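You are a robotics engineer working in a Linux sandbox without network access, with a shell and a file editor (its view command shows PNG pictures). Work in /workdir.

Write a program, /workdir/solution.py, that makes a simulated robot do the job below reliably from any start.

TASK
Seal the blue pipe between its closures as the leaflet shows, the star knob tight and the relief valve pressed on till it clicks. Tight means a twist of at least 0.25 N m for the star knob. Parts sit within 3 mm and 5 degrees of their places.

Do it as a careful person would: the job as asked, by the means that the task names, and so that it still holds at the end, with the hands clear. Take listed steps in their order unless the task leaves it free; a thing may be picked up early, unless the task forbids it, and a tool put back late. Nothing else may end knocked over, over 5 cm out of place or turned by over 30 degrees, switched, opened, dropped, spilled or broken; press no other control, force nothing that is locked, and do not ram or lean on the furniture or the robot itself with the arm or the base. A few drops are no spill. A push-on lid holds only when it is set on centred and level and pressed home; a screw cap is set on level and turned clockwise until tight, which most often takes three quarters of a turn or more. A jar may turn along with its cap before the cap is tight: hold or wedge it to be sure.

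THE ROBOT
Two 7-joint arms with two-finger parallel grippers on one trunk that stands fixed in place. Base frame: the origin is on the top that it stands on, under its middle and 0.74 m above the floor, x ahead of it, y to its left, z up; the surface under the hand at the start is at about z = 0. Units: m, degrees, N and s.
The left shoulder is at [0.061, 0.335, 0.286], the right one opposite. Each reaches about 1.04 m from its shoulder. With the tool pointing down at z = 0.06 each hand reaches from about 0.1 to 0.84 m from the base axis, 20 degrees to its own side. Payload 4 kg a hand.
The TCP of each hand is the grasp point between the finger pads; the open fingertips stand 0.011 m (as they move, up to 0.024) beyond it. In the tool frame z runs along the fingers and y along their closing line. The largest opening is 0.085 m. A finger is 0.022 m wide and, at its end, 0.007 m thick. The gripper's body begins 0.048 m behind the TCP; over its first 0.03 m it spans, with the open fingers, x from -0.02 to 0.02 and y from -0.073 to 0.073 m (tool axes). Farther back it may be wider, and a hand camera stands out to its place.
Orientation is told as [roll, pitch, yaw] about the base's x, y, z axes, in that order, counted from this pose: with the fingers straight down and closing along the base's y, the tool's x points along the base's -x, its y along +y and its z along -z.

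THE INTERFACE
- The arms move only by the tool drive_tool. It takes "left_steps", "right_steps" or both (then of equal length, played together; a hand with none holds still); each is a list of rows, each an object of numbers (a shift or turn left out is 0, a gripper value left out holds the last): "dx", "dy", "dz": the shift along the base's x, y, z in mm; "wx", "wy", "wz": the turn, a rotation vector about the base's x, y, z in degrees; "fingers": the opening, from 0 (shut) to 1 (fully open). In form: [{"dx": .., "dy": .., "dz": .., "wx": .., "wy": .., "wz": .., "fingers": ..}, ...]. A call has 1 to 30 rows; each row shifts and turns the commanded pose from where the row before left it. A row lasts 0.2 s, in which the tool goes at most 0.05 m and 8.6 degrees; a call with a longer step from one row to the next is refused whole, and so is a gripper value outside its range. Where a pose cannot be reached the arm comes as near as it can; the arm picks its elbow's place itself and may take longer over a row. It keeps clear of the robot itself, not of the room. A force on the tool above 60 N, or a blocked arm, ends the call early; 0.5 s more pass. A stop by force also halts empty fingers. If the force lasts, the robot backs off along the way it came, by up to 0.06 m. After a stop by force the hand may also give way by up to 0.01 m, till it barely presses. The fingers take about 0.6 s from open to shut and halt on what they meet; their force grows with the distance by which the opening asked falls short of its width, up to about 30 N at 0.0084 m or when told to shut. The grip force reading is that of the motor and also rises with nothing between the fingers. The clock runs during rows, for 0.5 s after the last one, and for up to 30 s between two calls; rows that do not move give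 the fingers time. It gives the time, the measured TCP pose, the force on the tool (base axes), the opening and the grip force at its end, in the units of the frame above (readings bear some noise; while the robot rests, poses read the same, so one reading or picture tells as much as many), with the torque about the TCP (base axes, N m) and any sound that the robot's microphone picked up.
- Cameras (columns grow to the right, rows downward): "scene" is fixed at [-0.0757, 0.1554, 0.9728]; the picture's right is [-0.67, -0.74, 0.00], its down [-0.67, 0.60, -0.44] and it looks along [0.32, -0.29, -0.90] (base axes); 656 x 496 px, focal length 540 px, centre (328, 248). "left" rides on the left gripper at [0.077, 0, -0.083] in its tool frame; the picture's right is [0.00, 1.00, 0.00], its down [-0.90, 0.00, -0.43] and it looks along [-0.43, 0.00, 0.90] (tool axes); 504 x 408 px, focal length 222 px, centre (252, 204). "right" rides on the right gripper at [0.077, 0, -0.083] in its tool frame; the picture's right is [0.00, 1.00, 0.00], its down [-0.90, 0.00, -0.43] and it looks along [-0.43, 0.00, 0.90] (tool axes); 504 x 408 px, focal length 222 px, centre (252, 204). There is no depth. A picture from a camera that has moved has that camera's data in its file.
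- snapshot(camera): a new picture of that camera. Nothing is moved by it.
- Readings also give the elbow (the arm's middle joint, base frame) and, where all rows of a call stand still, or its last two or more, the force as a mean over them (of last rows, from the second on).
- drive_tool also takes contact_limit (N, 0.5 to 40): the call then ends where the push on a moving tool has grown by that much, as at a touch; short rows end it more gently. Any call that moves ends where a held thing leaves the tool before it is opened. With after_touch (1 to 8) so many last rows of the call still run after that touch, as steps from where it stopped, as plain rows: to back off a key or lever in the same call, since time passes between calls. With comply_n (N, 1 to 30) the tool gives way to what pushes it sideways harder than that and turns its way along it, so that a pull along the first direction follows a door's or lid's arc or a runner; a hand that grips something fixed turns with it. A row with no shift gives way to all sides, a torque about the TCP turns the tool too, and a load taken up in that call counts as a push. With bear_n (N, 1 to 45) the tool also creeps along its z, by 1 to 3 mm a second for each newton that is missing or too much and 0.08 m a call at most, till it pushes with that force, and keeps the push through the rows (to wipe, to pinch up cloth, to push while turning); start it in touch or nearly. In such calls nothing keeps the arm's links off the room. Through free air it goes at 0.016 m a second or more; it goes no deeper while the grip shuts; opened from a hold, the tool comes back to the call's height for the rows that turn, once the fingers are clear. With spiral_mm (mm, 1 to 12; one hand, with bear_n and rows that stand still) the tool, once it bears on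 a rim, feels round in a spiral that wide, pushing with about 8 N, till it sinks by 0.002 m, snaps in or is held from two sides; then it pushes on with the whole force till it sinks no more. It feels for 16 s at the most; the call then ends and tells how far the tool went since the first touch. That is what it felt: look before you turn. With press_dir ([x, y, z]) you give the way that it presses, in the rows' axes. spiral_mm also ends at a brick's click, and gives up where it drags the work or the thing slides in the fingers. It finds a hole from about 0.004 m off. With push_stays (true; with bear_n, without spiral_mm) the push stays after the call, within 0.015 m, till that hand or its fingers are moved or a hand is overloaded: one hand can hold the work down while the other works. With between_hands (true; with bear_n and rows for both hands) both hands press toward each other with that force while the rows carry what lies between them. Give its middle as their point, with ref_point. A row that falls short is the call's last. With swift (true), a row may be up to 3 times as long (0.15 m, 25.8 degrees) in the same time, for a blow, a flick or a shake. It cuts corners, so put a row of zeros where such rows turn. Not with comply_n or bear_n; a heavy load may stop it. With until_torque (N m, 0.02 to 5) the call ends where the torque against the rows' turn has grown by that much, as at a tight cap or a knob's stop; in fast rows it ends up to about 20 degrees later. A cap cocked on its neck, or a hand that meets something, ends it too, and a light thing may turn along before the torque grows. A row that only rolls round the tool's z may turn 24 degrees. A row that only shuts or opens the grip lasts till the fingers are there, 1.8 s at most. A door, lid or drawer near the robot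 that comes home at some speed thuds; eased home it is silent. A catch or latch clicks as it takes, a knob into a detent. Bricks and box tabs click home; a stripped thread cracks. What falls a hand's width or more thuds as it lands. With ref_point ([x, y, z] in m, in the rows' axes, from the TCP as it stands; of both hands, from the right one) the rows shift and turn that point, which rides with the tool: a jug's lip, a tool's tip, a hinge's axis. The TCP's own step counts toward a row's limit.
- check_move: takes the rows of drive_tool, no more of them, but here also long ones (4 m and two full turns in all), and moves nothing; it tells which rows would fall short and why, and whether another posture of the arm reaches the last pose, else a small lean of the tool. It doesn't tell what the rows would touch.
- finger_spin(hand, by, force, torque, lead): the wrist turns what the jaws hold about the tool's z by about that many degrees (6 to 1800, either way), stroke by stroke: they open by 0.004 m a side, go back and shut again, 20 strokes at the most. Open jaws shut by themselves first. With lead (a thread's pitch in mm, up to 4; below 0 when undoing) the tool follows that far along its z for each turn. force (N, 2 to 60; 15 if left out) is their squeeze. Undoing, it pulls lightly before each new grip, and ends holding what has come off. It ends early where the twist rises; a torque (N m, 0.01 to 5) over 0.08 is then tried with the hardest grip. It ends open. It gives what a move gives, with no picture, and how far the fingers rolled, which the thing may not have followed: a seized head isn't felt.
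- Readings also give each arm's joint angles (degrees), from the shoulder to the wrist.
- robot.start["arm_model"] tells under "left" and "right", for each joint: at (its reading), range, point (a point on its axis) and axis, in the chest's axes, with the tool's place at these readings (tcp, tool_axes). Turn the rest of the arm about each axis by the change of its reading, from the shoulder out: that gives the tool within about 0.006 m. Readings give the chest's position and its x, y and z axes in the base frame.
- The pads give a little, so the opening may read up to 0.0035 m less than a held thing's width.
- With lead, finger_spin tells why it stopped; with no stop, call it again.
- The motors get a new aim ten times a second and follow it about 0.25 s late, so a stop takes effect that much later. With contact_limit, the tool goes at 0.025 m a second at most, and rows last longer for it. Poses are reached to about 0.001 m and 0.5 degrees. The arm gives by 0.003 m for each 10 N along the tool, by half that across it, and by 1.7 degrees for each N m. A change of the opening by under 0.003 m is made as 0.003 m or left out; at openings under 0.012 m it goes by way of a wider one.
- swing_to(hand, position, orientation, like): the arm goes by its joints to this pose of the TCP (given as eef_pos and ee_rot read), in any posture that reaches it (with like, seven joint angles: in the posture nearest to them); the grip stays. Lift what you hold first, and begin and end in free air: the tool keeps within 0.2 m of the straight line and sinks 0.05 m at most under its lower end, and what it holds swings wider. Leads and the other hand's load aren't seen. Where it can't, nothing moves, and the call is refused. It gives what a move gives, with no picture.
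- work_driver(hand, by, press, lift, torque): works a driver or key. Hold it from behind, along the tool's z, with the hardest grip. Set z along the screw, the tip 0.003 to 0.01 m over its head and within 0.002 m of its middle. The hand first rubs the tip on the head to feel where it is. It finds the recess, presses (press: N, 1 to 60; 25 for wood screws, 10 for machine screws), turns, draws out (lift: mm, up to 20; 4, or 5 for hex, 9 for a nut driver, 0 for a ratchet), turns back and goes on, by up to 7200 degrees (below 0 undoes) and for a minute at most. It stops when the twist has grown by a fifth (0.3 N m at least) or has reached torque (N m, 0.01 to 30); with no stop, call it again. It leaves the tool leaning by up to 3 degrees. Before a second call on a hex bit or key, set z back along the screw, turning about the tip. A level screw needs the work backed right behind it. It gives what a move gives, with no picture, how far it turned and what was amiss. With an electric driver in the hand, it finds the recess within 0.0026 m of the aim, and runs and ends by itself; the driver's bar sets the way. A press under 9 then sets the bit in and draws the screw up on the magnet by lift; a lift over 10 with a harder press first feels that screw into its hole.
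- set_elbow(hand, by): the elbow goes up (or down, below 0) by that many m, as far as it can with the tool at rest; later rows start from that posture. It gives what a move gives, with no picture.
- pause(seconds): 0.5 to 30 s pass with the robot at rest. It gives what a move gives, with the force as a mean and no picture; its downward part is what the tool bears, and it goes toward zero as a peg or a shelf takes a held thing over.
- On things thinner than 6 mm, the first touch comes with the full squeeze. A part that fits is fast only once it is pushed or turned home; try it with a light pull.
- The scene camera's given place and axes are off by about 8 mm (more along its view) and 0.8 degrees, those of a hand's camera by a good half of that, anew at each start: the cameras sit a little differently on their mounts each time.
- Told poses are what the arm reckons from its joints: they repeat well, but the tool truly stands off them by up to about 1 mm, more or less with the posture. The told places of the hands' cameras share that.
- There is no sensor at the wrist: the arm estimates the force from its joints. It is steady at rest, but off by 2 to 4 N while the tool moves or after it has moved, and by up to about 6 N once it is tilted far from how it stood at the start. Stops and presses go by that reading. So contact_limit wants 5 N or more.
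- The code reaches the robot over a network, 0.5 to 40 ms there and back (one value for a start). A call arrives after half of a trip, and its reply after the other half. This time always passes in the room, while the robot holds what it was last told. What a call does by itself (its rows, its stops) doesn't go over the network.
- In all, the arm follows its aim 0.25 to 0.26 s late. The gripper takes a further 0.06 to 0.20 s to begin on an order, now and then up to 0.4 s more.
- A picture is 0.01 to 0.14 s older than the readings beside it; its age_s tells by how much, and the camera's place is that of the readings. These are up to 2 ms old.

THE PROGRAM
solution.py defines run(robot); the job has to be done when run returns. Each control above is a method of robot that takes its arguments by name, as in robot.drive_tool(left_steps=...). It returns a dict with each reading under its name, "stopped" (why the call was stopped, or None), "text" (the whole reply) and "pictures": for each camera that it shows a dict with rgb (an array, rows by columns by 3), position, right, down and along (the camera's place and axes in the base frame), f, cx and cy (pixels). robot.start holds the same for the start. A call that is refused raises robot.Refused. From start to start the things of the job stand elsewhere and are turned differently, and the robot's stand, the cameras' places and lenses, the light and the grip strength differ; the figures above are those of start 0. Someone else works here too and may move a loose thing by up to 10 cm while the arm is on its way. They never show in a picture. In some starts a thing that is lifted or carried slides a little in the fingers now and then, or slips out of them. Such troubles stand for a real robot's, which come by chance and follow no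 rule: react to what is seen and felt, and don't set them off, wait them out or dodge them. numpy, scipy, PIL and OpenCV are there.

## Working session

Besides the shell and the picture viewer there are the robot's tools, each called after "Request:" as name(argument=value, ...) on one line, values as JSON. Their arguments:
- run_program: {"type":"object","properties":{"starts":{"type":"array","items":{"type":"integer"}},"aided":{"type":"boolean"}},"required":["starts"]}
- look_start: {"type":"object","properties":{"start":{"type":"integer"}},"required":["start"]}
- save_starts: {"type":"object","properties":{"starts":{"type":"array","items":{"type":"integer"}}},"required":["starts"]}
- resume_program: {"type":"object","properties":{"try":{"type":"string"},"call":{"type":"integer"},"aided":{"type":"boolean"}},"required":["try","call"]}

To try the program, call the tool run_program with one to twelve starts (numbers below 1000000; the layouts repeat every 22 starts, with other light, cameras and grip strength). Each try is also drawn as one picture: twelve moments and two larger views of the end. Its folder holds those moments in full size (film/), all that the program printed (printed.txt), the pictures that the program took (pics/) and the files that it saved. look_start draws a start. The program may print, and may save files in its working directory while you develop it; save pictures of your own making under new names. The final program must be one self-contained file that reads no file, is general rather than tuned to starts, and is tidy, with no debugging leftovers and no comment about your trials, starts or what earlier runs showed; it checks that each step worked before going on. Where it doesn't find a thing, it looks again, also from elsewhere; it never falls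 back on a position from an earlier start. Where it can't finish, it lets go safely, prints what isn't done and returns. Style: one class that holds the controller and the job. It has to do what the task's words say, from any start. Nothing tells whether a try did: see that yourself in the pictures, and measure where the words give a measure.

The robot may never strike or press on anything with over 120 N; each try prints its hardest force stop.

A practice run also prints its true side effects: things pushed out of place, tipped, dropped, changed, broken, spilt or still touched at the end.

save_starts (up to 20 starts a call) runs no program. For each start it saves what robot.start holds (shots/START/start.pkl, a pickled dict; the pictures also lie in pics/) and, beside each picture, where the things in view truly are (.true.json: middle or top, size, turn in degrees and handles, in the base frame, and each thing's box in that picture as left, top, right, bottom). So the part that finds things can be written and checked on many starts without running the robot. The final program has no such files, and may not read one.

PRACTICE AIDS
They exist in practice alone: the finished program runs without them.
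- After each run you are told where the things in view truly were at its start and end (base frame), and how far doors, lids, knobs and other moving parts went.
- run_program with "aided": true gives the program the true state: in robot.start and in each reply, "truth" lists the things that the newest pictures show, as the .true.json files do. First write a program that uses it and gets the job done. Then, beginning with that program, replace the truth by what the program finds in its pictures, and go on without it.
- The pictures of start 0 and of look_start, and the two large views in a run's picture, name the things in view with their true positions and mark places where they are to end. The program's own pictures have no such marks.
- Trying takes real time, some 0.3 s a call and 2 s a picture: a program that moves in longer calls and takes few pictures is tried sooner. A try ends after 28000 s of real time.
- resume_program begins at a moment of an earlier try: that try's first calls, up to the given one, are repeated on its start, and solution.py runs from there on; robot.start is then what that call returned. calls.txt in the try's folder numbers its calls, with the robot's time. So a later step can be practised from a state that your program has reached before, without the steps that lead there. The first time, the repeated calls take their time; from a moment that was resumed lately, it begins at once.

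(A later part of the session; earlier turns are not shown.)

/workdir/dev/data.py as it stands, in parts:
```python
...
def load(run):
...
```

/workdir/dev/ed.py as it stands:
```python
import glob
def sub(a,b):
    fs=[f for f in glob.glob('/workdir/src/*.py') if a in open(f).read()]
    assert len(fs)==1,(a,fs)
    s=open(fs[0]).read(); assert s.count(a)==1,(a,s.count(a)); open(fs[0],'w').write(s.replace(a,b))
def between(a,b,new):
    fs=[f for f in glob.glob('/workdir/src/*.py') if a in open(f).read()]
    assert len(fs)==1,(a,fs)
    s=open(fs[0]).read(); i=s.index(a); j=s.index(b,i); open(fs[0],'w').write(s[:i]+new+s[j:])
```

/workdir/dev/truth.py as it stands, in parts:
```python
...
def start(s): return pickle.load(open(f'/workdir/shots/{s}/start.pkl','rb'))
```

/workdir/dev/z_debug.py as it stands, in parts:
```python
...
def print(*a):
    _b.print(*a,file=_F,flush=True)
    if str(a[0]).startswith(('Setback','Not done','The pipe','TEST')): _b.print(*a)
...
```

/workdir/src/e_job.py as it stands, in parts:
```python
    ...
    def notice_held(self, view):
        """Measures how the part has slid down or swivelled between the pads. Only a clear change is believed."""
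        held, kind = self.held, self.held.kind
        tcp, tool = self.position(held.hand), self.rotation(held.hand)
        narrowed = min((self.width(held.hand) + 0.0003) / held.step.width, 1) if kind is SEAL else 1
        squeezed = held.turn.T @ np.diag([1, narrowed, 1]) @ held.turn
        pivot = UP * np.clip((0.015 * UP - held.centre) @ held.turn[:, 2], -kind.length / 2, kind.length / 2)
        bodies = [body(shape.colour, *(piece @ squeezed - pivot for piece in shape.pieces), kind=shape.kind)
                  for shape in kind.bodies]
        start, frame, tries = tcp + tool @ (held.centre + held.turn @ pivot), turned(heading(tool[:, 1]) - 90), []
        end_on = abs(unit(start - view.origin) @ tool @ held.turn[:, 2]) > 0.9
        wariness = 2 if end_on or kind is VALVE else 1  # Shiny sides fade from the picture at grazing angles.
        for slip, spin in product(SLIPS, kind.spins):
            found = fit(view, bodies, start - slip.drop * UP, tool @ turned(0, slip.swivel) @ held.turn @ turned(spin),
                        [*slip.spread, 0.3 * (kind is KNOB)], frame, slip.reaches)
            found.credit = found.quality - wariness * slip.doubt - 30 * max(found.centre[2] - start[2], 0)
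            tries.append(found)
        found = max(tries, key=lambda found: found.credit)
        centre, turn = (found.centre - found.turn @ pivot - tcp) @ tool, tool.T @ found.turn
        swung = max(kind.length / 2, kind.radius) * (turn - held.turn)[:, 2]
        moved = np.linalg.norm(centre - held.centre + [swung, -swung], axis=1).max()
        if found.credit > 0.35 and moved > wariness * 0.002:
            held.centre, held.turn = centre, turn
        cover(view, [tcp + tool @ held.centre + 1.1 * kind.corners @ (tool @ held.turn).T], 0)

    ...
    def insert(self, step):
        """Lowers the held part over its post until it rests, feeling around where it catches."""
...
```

```bash
cd /workdir; sed -n 208,285p runs/043_start16/debug.txt | grep -v '^         [* ]*[a-z]\|joints' | sed "s/'//g; s/  */ /g" | cut -c1-250; cat > dev/pic.py <<'EOF'
import cv2,glob,numpy as np,pickle,sys
run=glob.glob('/workdir/runs/*'+sys.argv[1])[-1]; ns=[int(x) for x in sys.argv[2:]]
L=pickle.load(open(run+'/log.pkl','rb'))
fs=[0,0,0]+[f for f in sorted(glob.glob(run+'/pics/*.png')) if '/000_' not in f]
sel=[f for e,f in zip(L['log'],fs) if e['n'] in ns]; print(sel)
w=756 if len(sel)<5 else 504
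a=[cv2.resize(cv2.imread(f),(w,w*408//504),interpolation=cv2.INTER_CUBIC) for f in sel]; k=1512//w
a+=[a[0]*0]*(-len(a)%k)
cv2.imwrite('/tmp/w.png',np.vstack([np.hstack(a[i:i+k]) for i in range(0,len(a),k)]))
EOF
python3 dev/pic.py 043_start16 36 37 38 39
```

```text
STEP filler core 286.9
 PLAN filler core [ 19. -208.1 65. ] left cost 1.75 pick 0.42 drop 0.47 tilt 15 slant 15 [ 72.3 39.4 -40.1 98.2 46.6 45.1 120. ]
 291.4 r swing_to dev0 -> [ 518.5 -328.9 372. ] [0.0, -0.2, 150.0] F [0.1, 0.3, 0.4] w 43.7 0.0 
 292.6 l drive 1x{fingers: 1.0} -> [332. 485.3 369.2] [0.0, 0.1, 174.0] F [-0.5, 0.6, 0.3] w 84.9 0.0 
 295.9 l swing_to dev2 -> [419.7 107.8 362.5] [-3.2, -8.1, 47.2] F [-0.4, 1.0, -0.6] w 84.9 0.0 
 299.1 l swing_to dev1 -> [ 17.5 -204.6 366.7] [0.1, -14.9, -74.8] F [-0.5, 0.4, -0.2] w 84.9 0.1 
 LOOK 33 left 1.4s plate q0.70 s0.67 u3.6 [218.5 -54.1] yaw31.4 e[-0.5 -0.1 -0.5]
 301.9 l drive 4x{dx: 0.12, dy: 0.1, dz: -23.7, wx: -0.03, wy: 0.02, wz: -0.06} -> [ 17.9 -203.3 272.2] [-0.3, -15.1, -75.1] F [-1.2, 0.8, -0.1] w 84.9 0.1 
 LOOK 34 left 1.0s plate q0.66 s0.32 u6.8 [218.6 -54.1] yaw31.1 e[-0.4 -0.1 -0.5]
 304.0 l drive 1x{fingers: 0.46} -> [ 18.1 -203.5 272.1] [-0.4, -15.0, -75.1] F [-1.1, 0.9, -0.1] w 39.1 0.3 
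 305.1 l drive 3x{dx: -0.06, dy: -0.59, dz: -26.73, wx: 0.03, wy: -0.12, wz: 0.07} -> [ 17.5 -205.8 191.7] [0.4, -15.1, -75.3] F [-0.6, 0.9, 0.6] w 39.1 0.1 
 LOOK 35 left 0.8s noplate [(0.69, 0.12)]
 308.9 l drive 2x{dx: 0.29, dy: 0.25, dz: -29.89, wy: 0.2, wz: 0.1} {contact_limit: 12} -> [ 19. -205.2 132. ] [0.1, -14.7, -74.8] F [-1.3, 0.9, 1.1] w 39.1 0.0 
 LOOK 36 left 1.0s noplate [(0.85, 0.08)]
 310.6 l drive 1x{dx: -1.19, dy: -0.44, dz: -0.08, wx: -0.31, wy: 0.02, wz: -0.23} -> [ 17.8 -205.1 132.5] [-0.4, -15.0, -74.7] F [-0.8, 0.7, 1.1] w 39.1 0.1 
 311.3 l drive 1x{dx: 0.01, dy: -0.54, dz: -0.58, wx: 0.1, wy: -0.37, wz: -0.2} -> [ 17.7 -205.8 131.3] [0.0, -15.5, -75.3] F [-0.9, 0.6, 0.5] w 39.1 0.1 
 312.0 l drive 1x{dx: 0.11, dy: 0.16, dz: 0.62, wx: 0.48, wy: 0.13, wz: 0.3} -> [ 17.6 -206.1 131.5] [0.1, -14.7, -74.8] F [-0.6, 0.7, 0.2] w 39.1 0.0 
 312.9 l drive 1x{fingers: 0.0} -> [ 17.5 -206.3 132.3] [0.1, -14.8, -74.8] F [-0.1, 0.6, 0.1] w 20.5 34.4 
 315.8 l drive 12x{dz: 19.33} -> [ 17.6 -206.2 363.6] [0.1, -14.7, -74.8] F [-1.5, -0.3, 0.2] w 20.5 33.9 
 LOOK 37 left 1.2s plate q0.69 s0.66 u3.6 [218.7 -54.5] yaw31.2 e[-0.3 -0.5 -0.5] | HELD q[0.42, 0.51, 0.5, 0.55, 0.5, 0.48, 0.52] s0.94 d[ 0.4 -0.6 12.4] r[ 0.3 -2.8 -0.1] e[ -0.2 -3.3 -11.8] ADOPT now e[ -0.2 -3.3 -11.8]
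 317.9 l drive 1x{dz: 12.92} -> [ 17.3 -205.2 377.1] [0.1, -14.7, -74.8] F [-1.3, 0.1, 0.3] w 20.5 33.4 
 320.6 l swing_to dev1 -> [197.8 -63.5 371.4] [0.3, -12.2, -14.8] F [-1.5, -0.3, 0.6] w 20.5 34.1 
 LOOK 38 left 0.8s plate q0.73 s0.97 u2.1 [219.4 -53.9] yaw31.3 e[ 0.4 0.1 -0.5] | HELD q[0.45, 0.47, 0.47, 0.47, 0.46, 0.22, 0.45] s0.91 d[-0.2 0.8 0. ] r[-0.6 -0.1 0.1] e[ 2.8 -0.6 -12.1] T3 now e[ 2.4 -1.4 -12.2] T3
 323.5 l drive 8x{dx: 0.03, dy: -0.11, dz: -4.98} {contact_limit: 8} -> [197. -64.1 331.5] [0.2, -12.2, -14.9] F [0.1, 0.2, 1.2] w 20.5 33.8 
 foot 194.9 (rest 20.0)
 LOOK 39 left 0.8s plate q0.76 s0.90 u2.1 [219.2 -54.4] yaw31.3 e[ 0.2 -0.4 -0.5] | HELD q[0.52, 0.53, 0.52, 0.52, 0.52, 0.31, 0.52] s0.90 d[-0.2 0.9 0. ] r[-0.5 -0.2 0.1] e[ 3. -1.4 -12. ] T3 now e[ 2.6 -2.1 -12.1] T3
 325.0 l drive 1x{dx: 0.8, dy: -0.8, wx: 0.06, wy: -0.05} -> [198. -65.1 331.5] [0.2, -12.2, -14.9] F [-0.1, 0.3, 0.9] w 20.5 33.6 
 326.8 l drive 30x{dx: -0.01, dy: 0.01, dz: -5.0} {contact_limit: 8} -> [197.6 -65.7 311.7] [0.2, -12.2, -14.9] F [-0.9, -0.3, 1.2] w 20.5 33.7 ["stopped in row 6 (left hand): the force on the tool changed by as much as was asked; the commanded pose 
 foot 175.1 (rest 20.0)
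 327.9 l drive 3x{dz: 4.0} -> [197.9 -65.5 323.8] [0.2, -12.2, -14.9] F [-0.6, -0.1, -0.5] w 20.5 33.4 
 LOOK 40 left 0.8s plate q0.75 s0.90 u2.0 [219.3 -54.2] yaw31.2 e[ 0.3 -0.2 -0.5] | HELD q[0.52, 0.53, 0.51, 0.52, 0.52, 0.33, 0.51] s0.90 d[-0.3 1. 0. ] r[-0.6 -0.2 0.1] e[ 3. -0.6 -11.7] T3 now e[ 2.5 -1.5 -11.8] T3
 330.2 l drive 29x{dy: 0.03, dz: -4.9} {contact_limit: 8} -> [197.8 -65.9 311.7] [0.3, -12.2, -14.9] F [-0.4, 0.1, 1.5] w 20.5 34.3 ["stopped in row 5 (left hand): the force on the tool changed by as much as was asked; the commanded pose now lies on 
 foot 175.1 (rest 20.0)
 331.3 l drive 3x{dz: 4.0} -> [197.6 -65.6 323.4] [0.2, -12.2, -14.9] F [-0.4, 0.4, 0.5] w 20.5 33.7 
 LOOK 41 left 1.1s plate q0.73 s0.89 u2.1 [219.1 -54.2] yaw31.3 e[ 0.1 -0.2 -0.5] | HELD q[0.52, 0.52, 0.52, 0.51, 0.52, 0.36, 0.52] s0.90 d[-0.2 1. 0. ] r[-0.6 -0.1 0.1] e[ 2.6 -0.7 -12.1] T3 now e[ 2.2 -1.6 -12.2] T3
 333.9 l drive 29x{dz: -4.89} {contact_limit: 8} -> [197.8 -65.9 311.6] [0.3, -12.3, -14.9] F [-0.8, 0.9, 2.1] w 20.5 33.2 ["stopped in row 5 (left hand): the force on the tool changed by as much as was asked; the commanded pose now lies on the rows 
 foot 175.0 (rest 20.0)
 335.0 l drive 3x{dz: 4.0} -> [197.8 -65.2 324.1] [0.2, -12.2, -14.9] F [-1.9, 0.1, 0.0] w 20.5 34.4 
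 LOOK 42 left 0.8s plate q0.74 s0.90 u2.0 [219.2 -54.1] yaw31.3 e[ 0.2 -0.1 -0.5] | HELD q[0.52, 0.52, 0.52, 0.53, 0.54, 0.34, 0.53] s0.90 d[-0.2 1. 0. ] r[-0.6 -0.1 0.1] e[ 2.8 -0.3 -12.4] T3 now e[ 2.4 -1.2 -12.5] T3
 336.6 l drive 1x{dx: -1.75, dy: 0.68, wx: 0.06, wy: -0.05} -> [195.9 -65.2 323.4] [0.2, -12.3, -14.9] F [-1.4, -0.1, -0.3] w 20.5 34.1 
 337.3 l drive 1x{dx: 0.15, dy: 0.68, dz: 0.7, wx: 0.08, wy: 0.05} -> [196.6 -64.2 324.4] [0.2, -12.2, -14.9] F [-1.4, 0.0, -0.7] w 20.5 34.5 
 338.8 l drive 29x{dx: -0.02, dy: -0.01, dz: -4.93} {contact_limit: 8} -> [196. -64.3 311.8] [0.3, -12.3, -14.9] F [-1.0, 0.7, 1.4] w 20.5 33.2 ["stopped in row 5 (left hand): the force on the tool changed by as much as was asked; the commanded pose 
 foot 175.2 (rest 20.0)
 339.9 l drive 3x{dz: 4.0} -> [196. -63.7 323.5] [0.2, -12.2, -14.9] F [-0.3, -0.5, 0.1] w 20.5 33.9 
 LOOK 43 left 0.8s plate q0.76 s0.88 u2.1 [219.3 -54.3] yaw31.2 e[ 0.3 -0.3 -0.5] | HELD q[0.53, 0.53, 0.51, 0.5, 0.52, 0.35, 0.52] s0.90 d[-0.1 1.1 0. ] r[-0.6 -0.1 0.1] e[ 2.9 -0.7 -12.1] T3 now e[ 2.6 -1.7 -12.1] T3
 342.1 l drive 29x{dz: -4.89} {contact_limit: 8} -> [196.4 -63.9 311.8] [0.3, -12.2, -14.9] F [-0.1, 0.2, 1.2] w 20.5 34.0 ["stopped in row 4 (left hand): the force on the tool changed by as much as was asked; the commanded pose now lies on the rows 
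 foot 175.2 (rest 20.0)
 343.2 l drive 3x{dz: 4.0} -> [196.8 -64.3 323.8] [0.2, -12.2, -14.9] F [0.0, 0.0, -0.3] w 20.5 33.6 
 LOOK 44 left 0.8s plate q0.72 s0.88 u2.1 [219.3 -54.2] yaw31.3 e[ 0.3 -0.2 -0.5] | HELD q[0.52, 0.52, 0.53, 0.51, 0.53, 0.38, 0.54] s0.90 d[-0.1 1.1 0. ] r[-0.6 -0.1 0.1] e[ 2.8 -1.3 -11.8] T3 now e[ 2.4 -2.3 -11.8] T3
 344.7 l drive 1x{dx: 0.27, dy: -1.82, wx: 0.06, wy: -0.05} -> [196.3 -65.9 323.2] [0.3, -12.2, -14.9] F [-0.3, -0.1, 0.0] w 20.5 33.4 
 345.4 l drive 1x{dx: 0.77, dy: -0.22, dz: 0.6, wx: -0.04, wy: -0.02, wz: -0.02} -> [197.3 -66.2 324.2] [0.2, -12.2, -14.9] F [-0.4, 0.0, 0.1] w 20.5 33.5 
 346.9 l drive 29x{dx: -0.01, dz: -4.92} {contact_limit: 8} -> [197.4 -66.4 311.7] [0.3, -12.3, -14.9] F [0.0, -0.4, 0.9] w 20.5 33.8 ["stopped in row 5 (left hand): the force on the tool changed by as much as was asked; the commanded pose now lies o
 foot 175.1 (rest 20.0)
 348.0 l drive 3x{dz: 4.0} -> [197.6 -65.6 323.7] [0.6, -12.4, -15.0] F [-0.7, -1.0, -0.8] w 20.5 34.1 
 LOOK 45 left 0.7s plate q0.76 s0.89 u2.1 [219.1 -54.3] yaw31.3 e[ 0.1 -0.3 -0.5] | HELD q[0.52, 0.52, 0.51, 0.51, 0.53, 0.34, 0.52] s0.91 d[-0.1 1.2 0. ] r[-0.7 -0.1 0.1] e[ 3. -1.1 -11.8] T3 now e[ 2.6 -2.2 -11.9] T3
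 349.4 l drive 1x{dx: -0.81, dy: 2.25, dz: 0.01, wx: -0.27, wy: 0.25} -> [196.6 -63.4 323.6] [0.1, -12.2, -14.9] F [-0.3, -1.2, -0.8] w 20.5 33.9 
 350.9 l drive 29x{dx: 0.01, dz: -4.9, wx: 0.01} {contact_limit: 8} -> [196.9 -63.4 311.8] [0.2, -12.2, -14.9] F [-0.3, -0.2, 1.7] w 20.5 34.5 ["stopped in row 5 (left hand): the force on the tool changed by as much as was asked; the commanded pose n
 foot 175.2 (rest 20.0)
 352.0 l drive 3x{dz: 4.0} -> [196.5 -63.3 323.5] [0.2, -12.2, -14.9] F [-0.7, -0.3, -0.2] w 20.5 33.9 
 LOOK 46 left 0.6s plate q0.73 s0.88 u2.1 [219.3 -53.8] yaw31.3 e[ 0.3 0.2 -0.5] | HELD q[0.56, 0.55, 0.55, 0.56, 0.55, 0.37, 0.55] s0.90 d[-0.1 1.1 0. ] r[-0.7 -0.1 0.2] e[ 3.4 -0.2 -12.1] T3 now e[ 3.1 -1.3 -12.1] T3
 354.1 l drive 29x{dz: -4.89} {contact_limit: 8} -> [197.2 -63.7 311.6] [0.3, -12.2, -15.0] F [-0.8, 0.9, 1.6] w 20.5 33.5 ["stopped in row 5 (left hand): the force on the tool changed by as much as was asked; the commanded pose now lies on the rows 
 foot 175.0 (rest 20.0)
 355.2 l drive 3x{dz: 4.0} -> [196.2 -63.4 323.7] [0.2, -12.2, -14.9] F [-0.4, 0.6, 0.5] w 20.5 33.8 
Setback: the filler core does not go into its place
 356.3 l drive 3x{dz: 17.77} -> [196.5 -63. 377.2] [0.2, -12.2, -14.9] F [-0.6, 0.8, -0.1] w 20.5 33.9 
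 357.2 r drive 1x{fingers: 0.68} -> [ 518.2 -328.9 372. ] [0.1, -0.2, 150.1] F [0.3, -0.8, -0.6] w 58.4 0.0 
 LOOK 47 scene 1.2s plate q0.76 s0.98 u21.8 [212.3 -63.6] yaw32.1 e[-6.7 -9.6 -0.5]
['/workdir/runs/043_start16/pics/196_left.png', '/workdir/runs/043_start16/pics/203_left.png', '/workdir/runs/043_start16/pics/206_left.png', '/workdir/runs/043_start16/pics/208_left.png']
```

View /tmp/w.png

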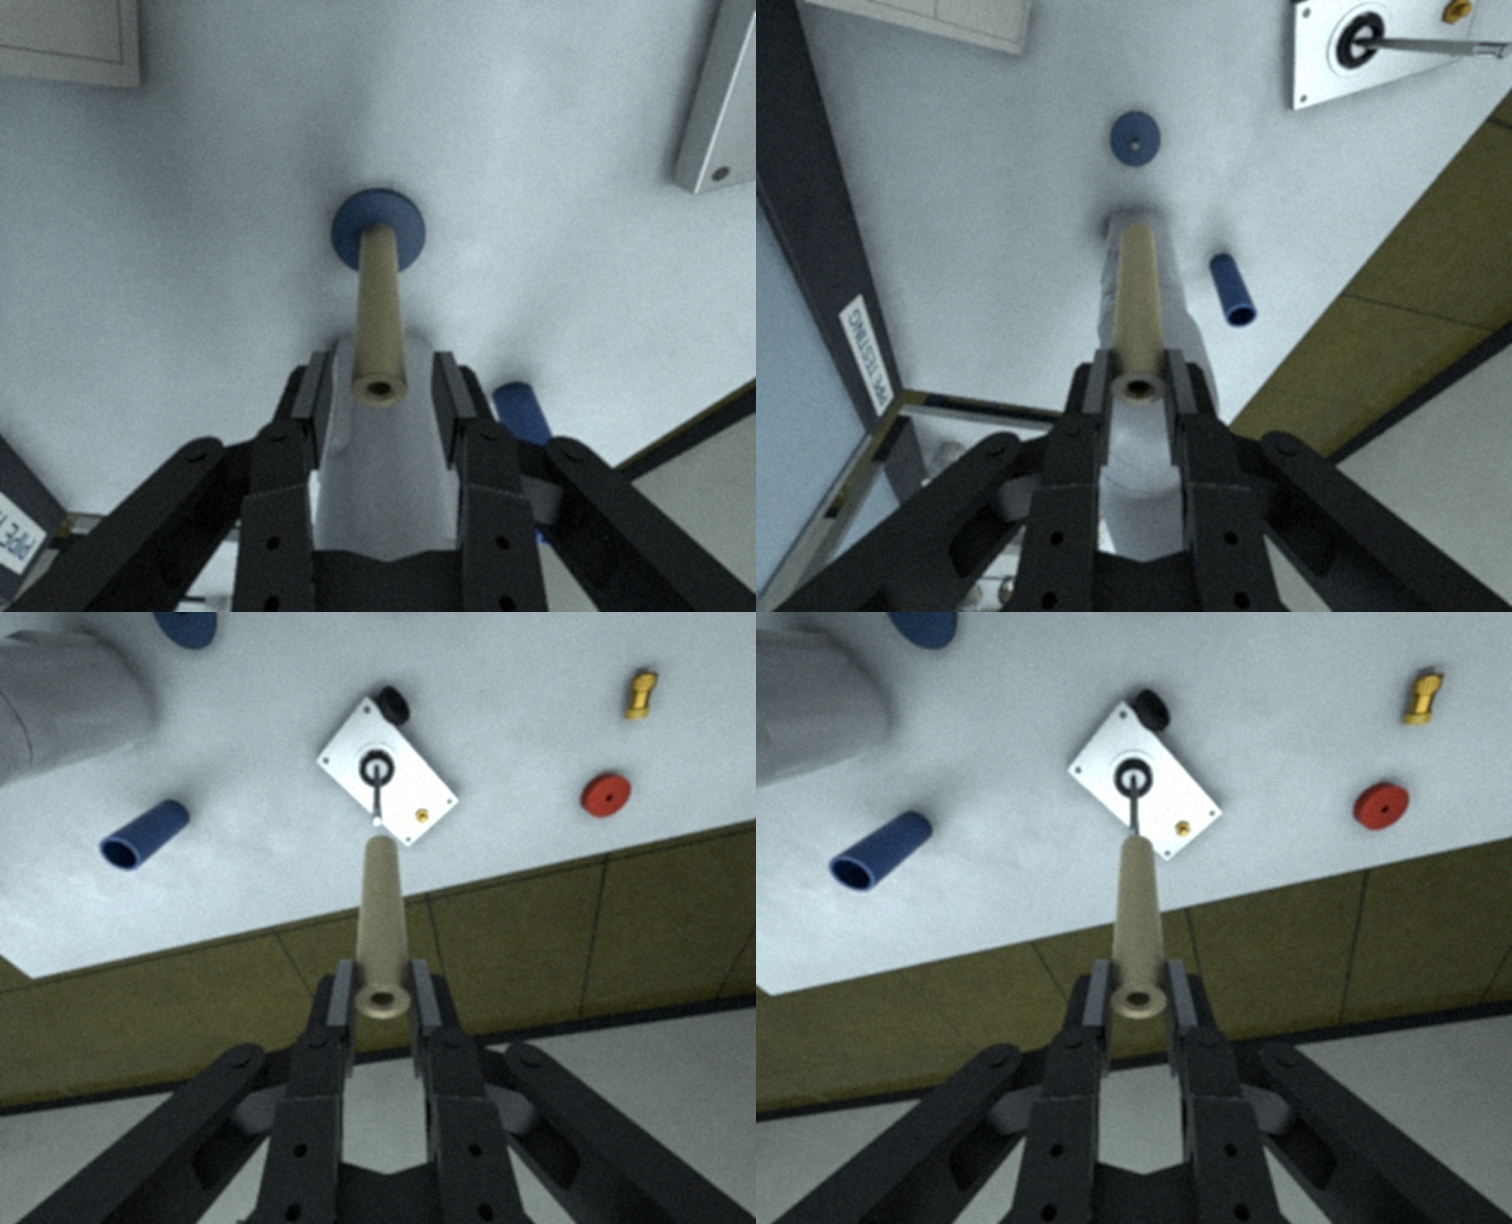

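```bash
cd /workdir; cat dev/inject.py; cat dev/q6.py; ls dev/*.pkl; grep -c ADOPT runs/*/debug.txt runs/0[23]*/printed.txt | grep -v ":0"
```

```text
s=open('/workdir/solution.py').read()
def after(a,b):
    global s
    assert s.count(a)==1,a
    s=s.replace(a,a+b)
after('''        best = max(guesses, key=lambda guess: guess.quality * guess.shown ** 0.5, default=None)
''','''        view.guesses, view.plate = guesses, best if best and best.quality * best.shown ** 0.5 > 0.36 else None
''')
after('''        centre, turn = (found.centre - found.turn @ pivot - tcp) @ tool, tool.T @ found.turn
''','''        view.held, view.tries, view.hold = found, tries, Bag(centre=centre, turn=turn, old=Bag(**vars(held)))
''')
open('/workdir/solution.py','w').write(s+open('/workdir/dev/z_debug.py').read())
import pickle,glob,sys,numpy as np
for r in sorted(glob.glob('/workdir/runs/02[1-9]_*'))+sorted(glob.glob('/workdir/runs/03[2-9]_*')) if len(sys.argv)<2 else sorted(glob.glob('/workdir/runs/'+sys.argv[1])):
    try: L=pickle.load(open(r+'/log.pkl','rb'))['log']
    except Exception: continue
    out={}; rod=None
    for e in L:
        T=e['truth'] or []
        for x in T:
            if x['name']=='bottom closure':
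                a=np.radians(x['yaw']); rod=np.array(x['centre'][:2])-.022*np.array([np.cos(a),np.sin(a)])
        if rod is None or e['held']: continue
        for x in T:
            c=np.array(x['centre'])
            if np.linalg.norm(c[:2]-rod)<.012 and x['name']!='bottom closure':
                nm=x['name'].split()[-1]+('U' if c[2]>.1 and 'seal' in x['name'] else '')
                t=x.get('tilt',0); t=min(t,180-t)
                out.setdefault(nm,{})[e['seated']]='%d:%.0f/z%.0f/T%d'%(e['seated'],1000*np.linalg.norm(c[:2]-rod),1000*c[2],t)
    print(r.split('/')[-1]); 
    for k in (sys.argv[2].split(',') if len(sys.argv)>2 else ['seal']): print('     ',k,' '.join(out.get(k,{}).values()))
dev/cal.pkl
dev/det.pkl
dev/lay0.pkl
dev/lay1.pkl
dev/near.pkl
dev/rows.pkl
dev/rows2.pkl
dev/rows3.pkl
dev/scenes.pkl
runs/041_start4/debug.txt:1
runs/041_start56/debug.txt:2
runs/041_start7/debug.txt:1
runs/042_start10/debug.txt:1
runs/042_start11/debug.txt:1
runs/042_start18/debug.txt:3
runs/043_start16/debug.txt:1
runs/043_start3/debug.txt:2
runs/043_start4/debug.txt:4
runs/043_start9/debug.txt:3
runs/020_start11/printed.txt:2
runs/020_start3/printed.txt:6
runs/020_start4/printed.txt:2
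runs/020_start5/printed.txt:2
runs/020_start9/printed.txt:10
runs/021_start15/printed.txt:2
runs/022_start3/printed.txt:2
runs/022_start5/printed.txt:1
runs/025_start10/printed.txt:4
runs/026_start26/printed.txt:2
runs/027_start8/printed.txt:3
runs/028_start12/printed.txt:2
runs/028_start6/printed.txt:1
runs/028_start8/printed.txt:3
runs/029_start23/printed.txt:1
runs/029_start26/printed.txt:2
runs/029_start28/printed.txt:3
runs/029_start30/printed.txt:1
runs/032_start12/printed.txt:2
runs/032_start23/printed.txt:4
runs/034_start1/printed.txt:2
runs/034_start23/printed.txt:2
runs/034_start26/printed.txt:3
runs/036_start47/printed.txt:1
runs/039_start1/printed.txt:4
runs/039_start3/printed.txt:3
runs/039_start56/printed.txt:3
```

```bash
cd /workdir; grep -H ADOPT runs/*/debug.txt runs/0[23][2-9]*/printed.txt | sed 's/runs\///; s/\/[a-z]*.txt://; s/LOOK \([0-9]*\) .*| HELD/L\1/; s/  */ /g; s/ ADOPT.*//' | cut -c1-200
```

```text
041_start4 L25 q[0.51, 0.52, 0.51, 0.08, 0.54, 0.54, 0.33] s0.90 d[ 0.1 1.7 -0. ] r[ 0.8 -0. -0.6] e[-3.4 -0.3 -1.4] T5
041_start56 L87 q[0.38, 0.76, 0.76, 0.01, 0.75, 0.29, 0.75] s0.72 d[-1.9 -0.2 -1.7] r[0.1 1.5 0. ] e[-1.9 -1.2 3.1] T1
041_start56 L95 q[0.03, 0.7, 0.71, 0.69, 0.69, 0.37, 0.68] s0.77 d[-0.1 0. 6.3] r[-0. 0.1 -0. ] e[-0.2 -0. -1. ] T179
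041_start7 L18 q[0.77, 0.84, 0.85, 0.85, 0.86, 0.87, 0.86] s0.75 d[-1.1 -0. 3.1] r[ 0.1 -1.9 0. ] e[-1.5 0.2 -1.5]
042_start10 L34 q[0.7, 0.78, 0.78, 0.78, 0.78, 0.78, 0.78] s0.75 d[-0.4 -0.2 2.7] r[ 0.2 -0. 0. ] e[ 0.1 0.5 -1.9]
042_start11 L58 q[0.8, 0.9, 0.9, 0.9, 0.91, 0.77, 0.91] s0.73 d[-0.2 -0.1 2.2] r[ 0.1 -1.1 0. ] e[-1.1 -0.2 -1. ]
042_start18 L40 q[0.84, 0.92, 0.92, 0.92, 0.93, 0.93, 0.93] s0.73 d[-0.6 0.1 2.5] r[-0.1 -1.7 -0. ] e[ 0.6 0.9 -1.6] T1
042_start18 L72 q[0.76, 0.86, 0.84, 0.82, 0.89, 0.89, 0.9] s0.82 d[0.3 0. 2.2] r[-0. -0.7 -0. ] e[-0.9 -0.4 -0.5]
042_start18 L80 q[0.81, 0.87, 0.88, 0.88, 0.89, 0.89, 0.88] s0.74 d[-1. 0.1 2.9] r[ 0. -2. 0.] e[ 0.3 -1.7 -1.3]
043_start16 L37 q[0.42, 0.51, 0.5, 0.55, 0.5, 0.48, 0.52] s0.94 d[ 0.4 -0.6 12.4] r[ 0.3 -2.8 -0.1] e[ -0.2 -3.3 -11.8]
043_start3 L66 q[0.13, 0.82, 0.81, 0.8, 0.86, 0.29, 0.66] s0.91 d[2.7 0. 4.2] r[-0. 2.2 0. ] e[ 0.2 -0.1 0.2] T176
043_start3 L118 q[0.53, 0.6, 0.58, 0.55, 0.76, 0.76, 0.76] s0.83 d[-0.7 0. 1.2] r[ 0.3 -12.6 0. ] e[-0.6 0.5 -0. ] T41
043_start4 L21 q[0.76, 0.85, 0.86, 0.86, 0.85, 0.86, 0.85] s0.75 d[-0.7 0.1 2.6] r[ 0.1 -0.6 0. ] e[-0.8 1.2 -1. ] T1
043_start4 L37 q[0.6, 0.68, 0.67, 0.64, 0.68, 0.5, 0.66] s0.85 d[-0.2 0. 5. ] r[ 0.2 -0.6 0. ] e[-0.7 0.4 -5.1]
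043_start4 L46 q[0.53, 0.6, 0.6, 0.46, 0.61, 0.56, 0.28] s0.84 d[-0.7 -0.3 1.4] r[ 0.1 -1.1 -0. ] e[ 0.1 0.3 -1.4]
043_start4 L48 q[0.62, 0.75, 0.63, 0.59, 0.76, 0.67, 0.76] s0.83 d[ 0.4 0.3 -1.1] r[-0.1 1. 0. ] e[-0. -0.4 0.4] T1
043_start9 L19 q[0.31, 0.82, 0.79, 0.41, 0.89, 0.26, 0.6] s0.79 d[-0.1 0.1 -1.7] r[-0. 6. 0.] e[ 0.5 -0.6 1. ] T55
043_start9 L59 q[0.65, 0.85, 0.85, 0.81, 0.86, 0.86, 0.6] s0.88 d[-1.5 -0. 2.3] r[-0. -2.5 0. ] e[ 0.7 -0.1 -2.2] T113
043_start9 L95 q[0.57, 0.59, 0.32, 0.25, 0.44, 0.51, 0.59] s0.83 d[0.5 0.6 0.3] r[-3.8 0.1 -8.1] e[ 1.8 -0.4 1.3] T90
022_start3 L16 q[0.56, 0.66, 0.63, 0.57, 0.68, 0.5, 0.67] s0.84 d[0.4 0.2 2.4] r[-0.1 -0.2 0. ] e[-2.3 -0.4 -1.4] T1
022_start3 L24 q[0.79, 0.88, 0.88, 0.66, 0.87, 0.88, 0.88] s0.87 d[-0.6 -0.1 1.4] r[-0. -1.1 0. ] e[-0.5 0.2 -1. ]
022_start5 L44 q[0.07, 0.8, 0.8, 0.79, 0.79, 0.79, 0.79] s0.84 d[ 2.3 -0. 7.7] r[-0.1 -0.3 0. ] e[ 0.3 1.4 -1.1] T1
025_start10 L21 q[0.58, 0.69, 0.68, 0.65, 0.76, 0.51, 0.73] s0.77 d[ 0. -0.1 2. ] r[-0.1 -0.8 -0. ] e[-0.3 0.6 -2. ]
025_start10 L59 q[0.71, 0.81, 0.66, 0.66, 0.86, 0.85, 0.86] s0.83 d[-0.2 -0.6 0.9] r[ 0.7 -0.8 -0.2] e[ 0.2 -0.9 -0.3] T1
025_start10 L87 q[0.54, 0.67, 0.67, 0.53, 0.72, 0.72, 0.71] s0.81 d[-1.4 -0. 2.2] r[0.1 0.3 0. ] e[-3. 4. -2.6]
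025_start10 L98 q[0.51, 0.56, 0.56, 0.24, 0.69, 0.69, 0.64] s0.89 d[-2.1 -0. 3.6] r[0.3 6.6 0. ] e[ 2.7 -1.2 -6.7] T175
026_start26 L29 q[0.62, 0.77, 0.77, 0.74, 0.79, 0.78, 0.72] s0.78 d[1.5 0.2 1.4] r[-0.3 3. -0.1] e[-2.7 0.4 -1.5] T1
026_start26 L30 q[0.62, 0.7, 0.68, 0.37, 0.7, 0.69, 0.75] s0.80 d[1.8 0.5 0.3] r[-0.6 2.4 -0.1] e[-3.2 0.3 -0.9] T3
027_start8 L48 q[0.82, 0.88, 0.89, 0.63, 0.9, 0.85, 0.9] s0.83 d[0.3 0.1 1.3] r[-0.1 -0.9 0.2] e[-0. 0.8 -0.3]
027_start8 L75 q[0.65, 0.79, 0.81, 0.8, 0.73, 0.54, 0.85] s0.81 d[-1.6 -0.2 1.5] r[0. 3.8 0. ] e[-1.4 0.5 -2.2]
027_start8 L94 q[0.36, 0.38, 0.35, 0.19, 0.47, 0.45, 0.53] s0.84 d[-0.1 0.6 -0.2] r[-4. -0. -5.7] e[-0.4 -0.8 -0.4] T89
028_start12 L52 q[0.86, 0.91, 0.91, 0.73, 0.92, 0.91, 0.92] s0.87 d[ 0.6 -0.7 -0.9] r[ 0.4 0.8 -0.6] e[-1.8 0.9 -0.3]
028_start12 L102 q[0.55, 0.57, 0.57, 0.15, 0.57, 0.55, 0.7] s0.85 d[-0. 0.6 -0.2] r[-5.4 -0.1 -7.7] e[-0.2 -1. 0.4] T90
028_start6 L104 q[0.6, 0.65, 0.64, 0.11, 0.64, 0.64, 0.7] s0.83 d[-0.1 0.3 -0.2] r[-3.7 -0.1 -5.3] e[-0.2 0.1 -0.1] T90
028_start8 L75 q[0.65, 0.75, 0.78, 0.76, 0.69, 0.55, 0.86] s0.80 d[ 1.7 -0.1 0.7] r[ 0.1 31.5 0.2] e[-0.9 1.7 0.9]
028_start8 L77 q[0.62, 0.73, 0.72, 0.73, 0.76, 0.79, 0.54] s0.82 d[-2.1 0.1 2.4] r[-0. -3. -0.] e[-1.1 0.5 -3.8] T33
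028_start8 L105 q[0.42, 0.5, 0.31, 0.15, 0.54, 0.56, 0.56] s0.85 d[-0.3 -0.1 -1.2] r[-1.1 -8.7 -1.5] e[-0.1 -0.3 0.7] T90
029_start23 L30 q[0.51, 0.85, 0.84, 0.83, 0.87, 0.78, 0.86] s0.92 d[4.8 1.6 6.1] r[-1.2 0.8 0.7] e[-0.8 0.2 0.2] T2
029_start26 L29 q[0.55, 0.75, 0.75, 0.75, 0.8, 0.77, 0.77] s0.79 d[1. 0. 1.4] r[-0.1 2.6 -0. ] e[-1.5 -0.4 -0.8]
029_start26 L31 q[0.57, 0.76, 0.73, 0.39, 0.74, 0.73, 0.62] s0.80 d[ 1.7 -0.1 0.4] r[0.1 2.6 0. ] e[-2.9 -0.6 -1. ] T2
029_start28 L15 q[0.42, 0.61, 0.38, 0.24, 0.69, 0.7, 0.45] s0.88 d[-0.4 1.4 -0.1] r[ 0.6 4.8 -0.5] e[-0.9 -0.2 -0.6] T5
029_start28 L21 q[0.44, 0.8, 0.8, 0.79, 0.8, 0.48, 0.75] s0.84 d[-0.9 0.3 7.1] r[-0.5 0.4 -0.1] e[-0.2 0.8 1.6]
029_start28 L33 q[0.63, 0.87, 0.88, 0.73, 0.89, 0.92, 0.89] s0.88 d[2.7 0.1 4.2] r[-0.1 0. 0. ] e[-2.1 1.4 -1.7] T1
029_start30 L44 q[0.74, 0.81, 0.82, 0.61, 0.82, 0.73, 0.83] s0.88 d[ 0.2 -0.1 1.6] r[-0. -1. 0.] e[ 0.6 0.5 -2.3]
032_start12 L21 q[0.23, 0.66, 0.32, 0.16, 0.83, 0.83, 0.52] s0.80 d[ 0.4 -0.2 -2.3] r[ 0.1 8.1 -0.1] e[-0.3 0. 0.4] T7
032_start12 L55 q[0.26, 0.71, 0.37, 0.14, 0.83, 0.83, 0.54] s0.79 d[ 0. -0.2 -1.4] r[-0. 7.1 0. ] e[-0.2 -0. -0.2] T6
032_start23 L15 q[0.5, 0.75, 0.75, 0.07, 0.83, 0.84, 0.63] s0.83 d[-0.9 0.1 1.2] r[-0.1 -4.9 0.1] e[-1.4 0.3 -0.4] T5
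032_start23 L21 q[0.41, 0.73, 0.34, 0.14, 0.75, 0.75, 0.52] s0.88 d[-0.8 -1.6 -1.3] r[-0.3 2.7 0.3] e[-1.8 1. -0.4] T5
032_start23 L55 q[0.31, 0.5, 0.1, 0.16, 0.77, 0.76, 0.56] s0.87 d[-0.6 -1.6 -2.1] r[-0.5 9.3 0.4] e[-2.9 1.2 -0.5] T10
032_start23 L70 q[0.5, 0.76, 0.76, 0.08, 0.84, 0.84, 0.6] s0.84 d[-0.6 0.1 0.8] r[-0.2 -4.7 0.2] e[-0. 0.8 0.5] T6
034_start1 L34 q[0.58, 0.84, 0.85, 0.84, 0.9, 0.88, 0.09] s0.87 d[0.2 0.1 6.7] r[ 0. -1.9 -0. ] e[-1.6 -0.2 -1.1] T2
034_start1 L52 q[0.46, 0.64, 0.65, 0.64, 0.65, 0.64, 0.64] s0.77 d[-0.2 -0.2 3.7] r[ 0.1 -0.6 0. ] e[-0.6 0. 0.3]
034_start23 L31 q[0.62, 0.75, 0.75, 0.52, 0.86, 0.63, 0.86] s0.83 d[-0.5 -0.5 2.9] r[ 0.4 1.8 -0.5] e[-3.2 0.7 0.3] T1
034_start23 L33 q[0.56, 0.79, 0.79, 0.8, 0.92, 0.82, 0.93] s0.85 d[ 3.9 0.4 -0.6] r[-0.3 -2.5 0.4] e[-0.8 1.1 0.3] T3
034_start26 L29 q[0.6, 0.76, 0.76, 0.74, 0.78, 0.78, 0.76] s0.78 d[2. 0.3 1.1] r[-0.3 3.1 -0.1] e[-1.8 -0.4 -0.2] T1
034_start26 L30 q[0.59, 0.69, 0.69, 0.38, 0.7, 0.74, 0.74] s0.80 d[1.4 0.4 1. ] r[-0.4 2.6 -0.1] e[-3. 0.7 -1.5] T2
034_start26 L32 q[0.67, 0.57, 0.74, 0.35, 0.61, 0.49, 0.77] s0.80 d[-1.6 -0.5 0.6] r[ 0.6 -1.2 0.1] e[ 0.8 0.2 -2.3] T3
036_start47 L23 q[0.74, 0.88, 0.88, 0.65, 0.87, 0.87, 0.87] s0.88 d[-0.5 -0.2 1.6] r[ 0.2 -1.2 -0.1] e[ 0.4 -0.1 -0.7]
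039_start1 L36 q[0.25, 0.76, 0.37, 0.15, 0.86, 0.86, 0.52] s0.83 d[-0.6 -0.1 1.1] r[-0.1 7.3 0.1] e[-1.2 -0.1 -0.1] T8
039_start1 L52 q[0.81, 0.92, 0.91, 0.72, 0.92, 0.9, 0.92] s0.86 d[-0.3 -0.1 1.5] r[-0. -0.9 0. ] e[-0.5 -0.9 -1.1]
039_start1 L91 q[0.05, 0.7, 0.7, 0.7, 0.71, 0.72, 0.7] s0.82 d[ 1.7 -0.1 7. ] r[ 0.1 -1.1 -0. ] e[-0.5 -0.8 -0.8] T1
039_start1 L98 q[0.23, 0.81, 0.67, 0.13, 0.82, 0.63, 0.82] s0.77 d[-3.8 0. -0.2] r[0.1 0.6 0. ] e[-0.1 -0.3 -0.1] T179
039_start3 L21 q[0.66, 0.84, 0.85, 0.86, 0.9, 0.9, 0.89] s0.73 d[-1.2 0.1 0.9] r[-0.2 -3.5 -0. ] e[-0.1 0.3 -0.8] T4
039_start3 L45 q[0.77, 0.88, 0.88, 0.66, 0.88, 0.88, 0.89] s0.87 d[-0.6 -0.4 1.2] r[ 0.2 -1.1 -0.1] e[-1.1 -0.4 -0.7]
039_start3 L85 q[0.49, 0.68, 0.69, 0.68, 0.73, 0.8, 0.5] s0.82 d[-2.3 -0.2 5.5] r[ 0.2 -1.4 0. ] e[ 0. 0.1 -0.2] T3
039_start56 L92 q[0.49, 0.91, 0.9, 0.9, 0.92, 0.87, 0.48] s0.78 d[0.4 0.1 3.6] r[-0. 4.6 -0. ] e[ 0.3 -0.3 0.4] T85
039_start56 L99 q[0.37, 0.83, 0.83, 0.82, 0.85, 0.35, 0.85] s0.72 d[-2.1 -0.1 4.1] r[0.1 3.5 0.3] e[-1.2 -0. -1.8] T4
039_start56 L157 q[0.25, 0.35, 0.33, 0.3, 0.64, 0.68, 0.58] s0.81 d[ 0.2 0. -0.7] r[-1.1 11.7 0.6] e[ 0.3 0.5 -0.8] T124
```

```bash
cd /workdir; python3 - <<'EOF'
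import sys; sys.path.insert(0,'/workdir/dev')
from ed import *
sub('''            found.credit = found.quality - wariness * slip.doubt - 30 * max(found.centre[2] - start[2], 0)
''','''            sunk = start[2] - found.centre[2]
            found.credit = found.quality - wariness * slip.doubt - max(8 * sunk, -30 * sunk)
''')
EOF
n=$(grep -n "STEP top closure" runs/043_start17/debug.txt | head -1 | cut -d: -f1); tail -n +$n runs/043_start17/debug.txt | grep "Setback\|STEP\|PLAN\|TRUTH\|LOOK\|closure\[" | sed "s/'//g; s/  */ /g" | sed 's/^.*\(.closure\[[^|]*\).*$/       \1/' | cut -c1-170 | head -120
```

```text
STEP top closure 519.1
 LOOK 72 left 0.3s plate q0.68 s0.92 u4.6 [181.1 197.3] yaw142.9 e[ 0.1 1.3 -0.5]
       *closure[ -13. -113.] p0 q0.83 l0.15 u1.5 e[-0.3 0.9 -0. ] 
 LOOK 73 left 0.3s plate q0.65 s0.40 u13.0 [180.9 195.1] yaw143.3 e[-0.1 -0.9 -0.5]
       *closure[ -13. -113.] p0 q0.70 l0.15 u1.2 e[-0. 0.7 -0. ]
 LOOK 74 left 0.3s noplate [(0.53, 0.02)]
       *closure[ -13. -113.] p0 q0.77 l0.15 u1.0 e[-0. 1. 0.]
 LOOK 75 left 0.2s noplate [(0.0, 0.0)]
       *closure[ -13. -113.] p0 q0.72 l0.15 u1.2 e[0. 0.9 0. ]
 LOOK 76 left 0.2s noplate [(0.0, 0.0)] | HELD q[0.7, 0.7, 0.7, 0.69, 0.71, 0.71, 0.71] s0.76 d[ 0.1 -0.1 0. ] r[-0.1 0. 0. ] e[-0.1 0.4 -0.6] now e[-0.1 0.5 -0.5]
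 LOOK 77 right 0.4s plate q0.74 s0.76 u2.4 [182.6 196.3] yaw143.6 e[ 1.6 0.3 -0.5] | HELD q[0.7, 0.69, 0.69, 0.69, 0.69, 0.69, 0.69] s0.75 d[ 0.2 -0.1 0.2] r[0.1 0. 0. ] 
 LOOK 78 right 0.3s noplate [(0.52, 0.45)]
       *closure[ 94. 191.] p141 q1.17 l0.15 u1.0 e[ 0.4 1.3 -0.7] T143 
 LOOK 79 right 0.6s noplate [(0.4, 0.48)]
       *closure[ 95. 190.] p31 q0.66 l0.07 u2.1 e[ 1.4 0.1 -1.9] T143
 LOOK 80 scene 0.4s noplate [(0.39, 0.26)]
        closure[ 95. 190.] p31 q0.66 l0.07 u2.1
 TRUTH leaning [(top closure, [0.094, 0.19, 0.024], 143)]
 TRUTH seen [(array([ 95., 190., 22.]), 32, np.float64(0.66))]
 PLAN top closure [ 95.4 190.1 22.1] right cost 1.38 pick 0.69 drop 0.16 tilt 17 slant 15 [ 73.3 48.7 -34.3 102.3 63.5 44.4 71.6]
 LOOK 81 right 0.4s plate q0.67 s0.88 u2.2 [183.4 196.5] yaw143.5 e[ 2.4 0.5 -0.5]
       *closure[ 96. 190.] p156 q0.94 l0.15 u1.6 e[ 1.8 -0.1 -4.8] T143 
Setback: the top closure is not where it was
 LOOK 82 scene 0.4s noplate [(0.28, 0.39)]
       *closure[ 96. 190.] p156 q0.94 l0.15 u1.6 e[ 1.8 -0.1 -4.8] T143 
STEP top closure 646.4
 LOOK 83 right 0.4s plate q0.73 s0.87 u2.3 [182.3 195.1] yaw143.4 e[ 1.3 -0.9 -0.5]
       *closure[ 95. 189.] p37 q0.79 l0.06 u1.7 e[ 0.8 -0.8 -0.4] T143 
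 PLAN top closure [ 94.8 189.2 23.6] right cost 2.11 pick 1.11 drop 0.20 tilt 22 slant 15 [ 95.3 40.9 -0.1 111.9 55.2 17.8 -93.3]
 LOOK 84 right 0.5s plate q0.74 s0.85 u2.1 [182.3 196. ] yaw143.5 e[ 1.3 0. -0.5]
       *closure[ 94. 190.] p37 q0.78 l0.13 u1.6 e[ 0.4 0.3 -0.3] T143
 LOOK 85 right 0.6s plate q0.66 s0.88 u1.6 [182.1 196.2] yaw143.6 e[ 1.1 0.2 -0.5]
       *closure[ 94. 190.] p36 q0.76 l0.15 u1.2 e[ 0.1 0.4 -0.4] T143
 LOOK 86 right 0.3s plate q0.66 s0.52 u2.2 [182. 196.2] yaw143.5 e[ 1. 0.2 -0.5]
       *closure[ 95. 191.] p143 q0.95 l0.09 u0.9 e[ 0.5 0.8 -1.1] T143 
Setback: the top closure is not where it was
 LOOK 87 scene 0.4s noplate [(0.42, 0.46)]
        closure[ 95. 191.] p143 q0.95 l0.09 u0.9 
STEP top closure 668.1
 LOOK 88 right 0.6s plate q0.64 s0.93 u2.2 [182. 196.4] yaw143.5 e[ 1. 0.4 -0.5]
       *closure[ 95. 191.] p142 q0.74 l0.09 u1.9 e[ 0.8 0.9 -0.8] T143
 LOOK 89 right 0.5s plate q0.67 s0.92 u2.1 [183.2 196.8] yaw143.6 e[ 2.2 0.8 -0.5]
       *closure[ 95. 191.] p155 q1.14 l0.15 u1.6 e[ 1.5 0.6 -4.5] T143 
 LOOK 90 right 0.4s plate q0.67 s0.81 u2.3 [183.8 196.8] yaw143.5 e[ 2.8 0.8 -0.5]
       *closure[ 95. 191.] p146 q1.18 l0.15 u1.3 e[ 1.4 0.9 -1.8] T143 
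 LOOK 91 right 0.8s plate q0.61 s0.62 u3.2 [183.7 197.6] yaw143.8 e[ 2.7 1.6 -0.5]
       *closure[ 95. 192.] p145 q0.97 l0.15 u1.3 e[ 1.1 2. -1.6] T143 
 LOOK 92 right 0.3s noplate [(0.46, 0.53)]
        closure[ 95. 192.] p145 q0.97 l0.15 u1.3 
Setback: the top closure is not to be seen
 LOOK 93 scene 0.4s plate q0.59 s0.57 u56.4 [180.7 211.1] yaw142.8 e[-0.3 15.1 -0.5]
       *closure[ 95. 192.] p145 q0.97 l0.15 u1.3 e[ 1.1 2. -1.6] T143 
STEP top closure 705.0
 LOOK 94 right 0.5s plate q0.77 s0.91 u2.0 [181.7 196.3] yaw143.3 e[ 0.7 0.3 -0.5]
       *closure[ 94. 190.] p37 q0.79 l0.15 u1.8 e[ 0. 0.2 -0.4] T143
 PLAN top closure [ 94. 190.2 23.6] right cost 2.11 pick 1.00 drop 0.32 tilt 22 slant 15 [ 95.5 41. -0.1 111.5 54.3 18.2 -93.1]
 LOOK 95 right 0.4s plate q0.66 s0.85 u2.1 [181.9 195.9] yaw143.2 e[ 0.9 -0.1 -0.5]
       *closure[ 94. 190.] p37 q0.78 l0.15 u1.6 e[ 0.5 0.2 -0.3] T143
 LOOK 96 right 0.5s plate q0.66 s0.87 u1.6 [182.5 196.3] yaw143.4 e[ 1.5 0.3 -0.5]
       *closure[ 94. 190.] p36 q0.76 l0.15 u1.2 e[ 0.3 0.3 -0.5] T143
 LOOK 97 right 0.3s plate q0.67 s0.52 u2.2 [182.5 196.4] yaw143.5 e[ 1.5 0.4 -0.5]
       *closure[ 95. 191.] p144 q0.96 l0.11 u0.9 e[ 0.7 0.9 -1.3] T143 
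Setback: the top closure is not where it was
 LOOK 98 scene 0.5s noplate [(0.31, 0.39)]
       *closure[ 95. 191.] p144 q0.96 l0.11 u0.9 e[ 0.7 0.9 -1.3] T143 
STEP top closure 729.6
 LOOK 99 right 0.6s plate q0.78 s0.76 u2.6 [181.2 196.8] yaw143.3 e[ 0.2 0.8 -0.5]
       *closure[ 94. 191.] p37 q0.74 l0.15 u2.3 e[-0.4 0.5 -0.3] T143
 PLAN top closure [ 93.6 190.5 23.7] right cost 2.61 pick 0.94 drop 0.16 tilt 7 slant 30 [ 68.3 48.8 -34.1 97.5 46.1 42.8 106.4]
 LOOK 100 right 0.4s plate q0.65 s0.85 u2.2 [182.9 196.1] yaw143.3 e[ 1.9 0.1 -0.5]
       *closure[ 95. 191.] p148 q0.79 l0.00 u1.6 e[ 0.8 1.1 -2.3] T143
Setback: the top closure is not where it was
 LOOK 101 scene 0.5s noplate [(0.41, 0.42)]
       *closure[ 95. 191.] p148 q0.79 l0.00 u1.6 e[ 0.8 1.1 -2.3] T143
STEP top closure 750.5
 LOOK 102 right 0.6s plate q0.65 s0.89 u2.6 [182.3 196.1] yaw143.7 e[ 1.3 0.1 -0.5]
       *closure[ 94. 190.] p149 q0.93 l0.13 u1.9 e[ 0.2 0.2 -2.7] T143 
 LOOK 103 right 0.5s plate q0.68 s0.87 u2.0 [181.1 197.2] yaw143.3 e[ 0.1 1.2 -0.5]
       *closure[ 94. 191.] p37 q0.79 l0.14 u1.6 e[-0.4 1.4 -0.3] T143
Setback: the top closure is not where it was
 LOOK 104 scene 0.4s noplate [(0.47, 0.39)]
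       *closure[ 94. 191.] p37 q0.79 l0.14 u1.6 e[-0.4 1.4 -0.3] T143
STEP top closure 767.3
 LOOK 105 left 0.4s plate q0.75 s0.86 u2.3 [181.4 195.6] yaw143.8 e[ 0.4 -0.4 -0.5]
       *closure[ 94. 190.] p38 q0.62 l0.15 u2.3 e[-0.1 -0.1 -0.1] T143
 PLAN top closure [ 93.9 189.9 23.9] right cost 2.76 pick 1.65 drop 0.17 tilt 23 slant 15 [ 95.9 40.9 -0.1 112.7 60.7 17.6 80.8]
 LOOK 106 right 0.3s plate q0.68 s0.92 u2.1 [182.7 196.1] yaw143.1 e[ 1.7 0.1 -0.5]
       *closure[ 96. 190.] p156 q1.15 l0.15 u1.6 e[ 1.7 0.3 -4.8] T143 
Setback: the top closure is not where it was
 LOOK 107 scene 0.3s plate q0.56 s0.48 u66.4 [182.5 209.8] yaw143.7 e[ 1.5 13.8 -0.5]
       *closure[ 96. 190.] p156 q1.15 l0.15 u1.6 e[ 1.7 0.3 -4.8] T143 
STEP top closure 796.1
 LOOK 108 right 0.6s plate q0.63 s0.87 u3.5 [183.4 196.2] yaw143.5 e[ 2.4 0.2 -0.5]
       *closure[ 96. 190.] p34 q0.76 l0.09 u2.3 e[ 1.6 -0.2 -1.1] T143
 PLAN top closure [ 95.6 189.8 22.9] right cost 2.71 pick 1.63 drop 0.24 tilt 19 slant 15 [ 95.7 42. -0.1 106.8 39.9 24. 92.5]
 LOOK 109 right 0.4s plate q0.70 s0.88 u2.2 [183.4 196.7] yaw143.5 e[ 2.4 0.7 -0.5]
       *closure[ 95. 191.] p148 q1.02 l0.15 u1.6 e[ 1. 1. -2.5] T143 
Setback: the top closure is not where it was
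 LOOK 110 scene 0.5s noplate [(0.45, 0.46)]
       *closure[ 95. 191.] p148 q1.02 l0.15 u1.6 e[ 1. 1. -2.5] T143 
 LOOK 111 scene 0.5s noplate [(0.42, 0.46)]
       *closure[ 95. 191.] p148 q1.02 l0.15 u5.0 e[ 1. 1. -2.5] T143 
```

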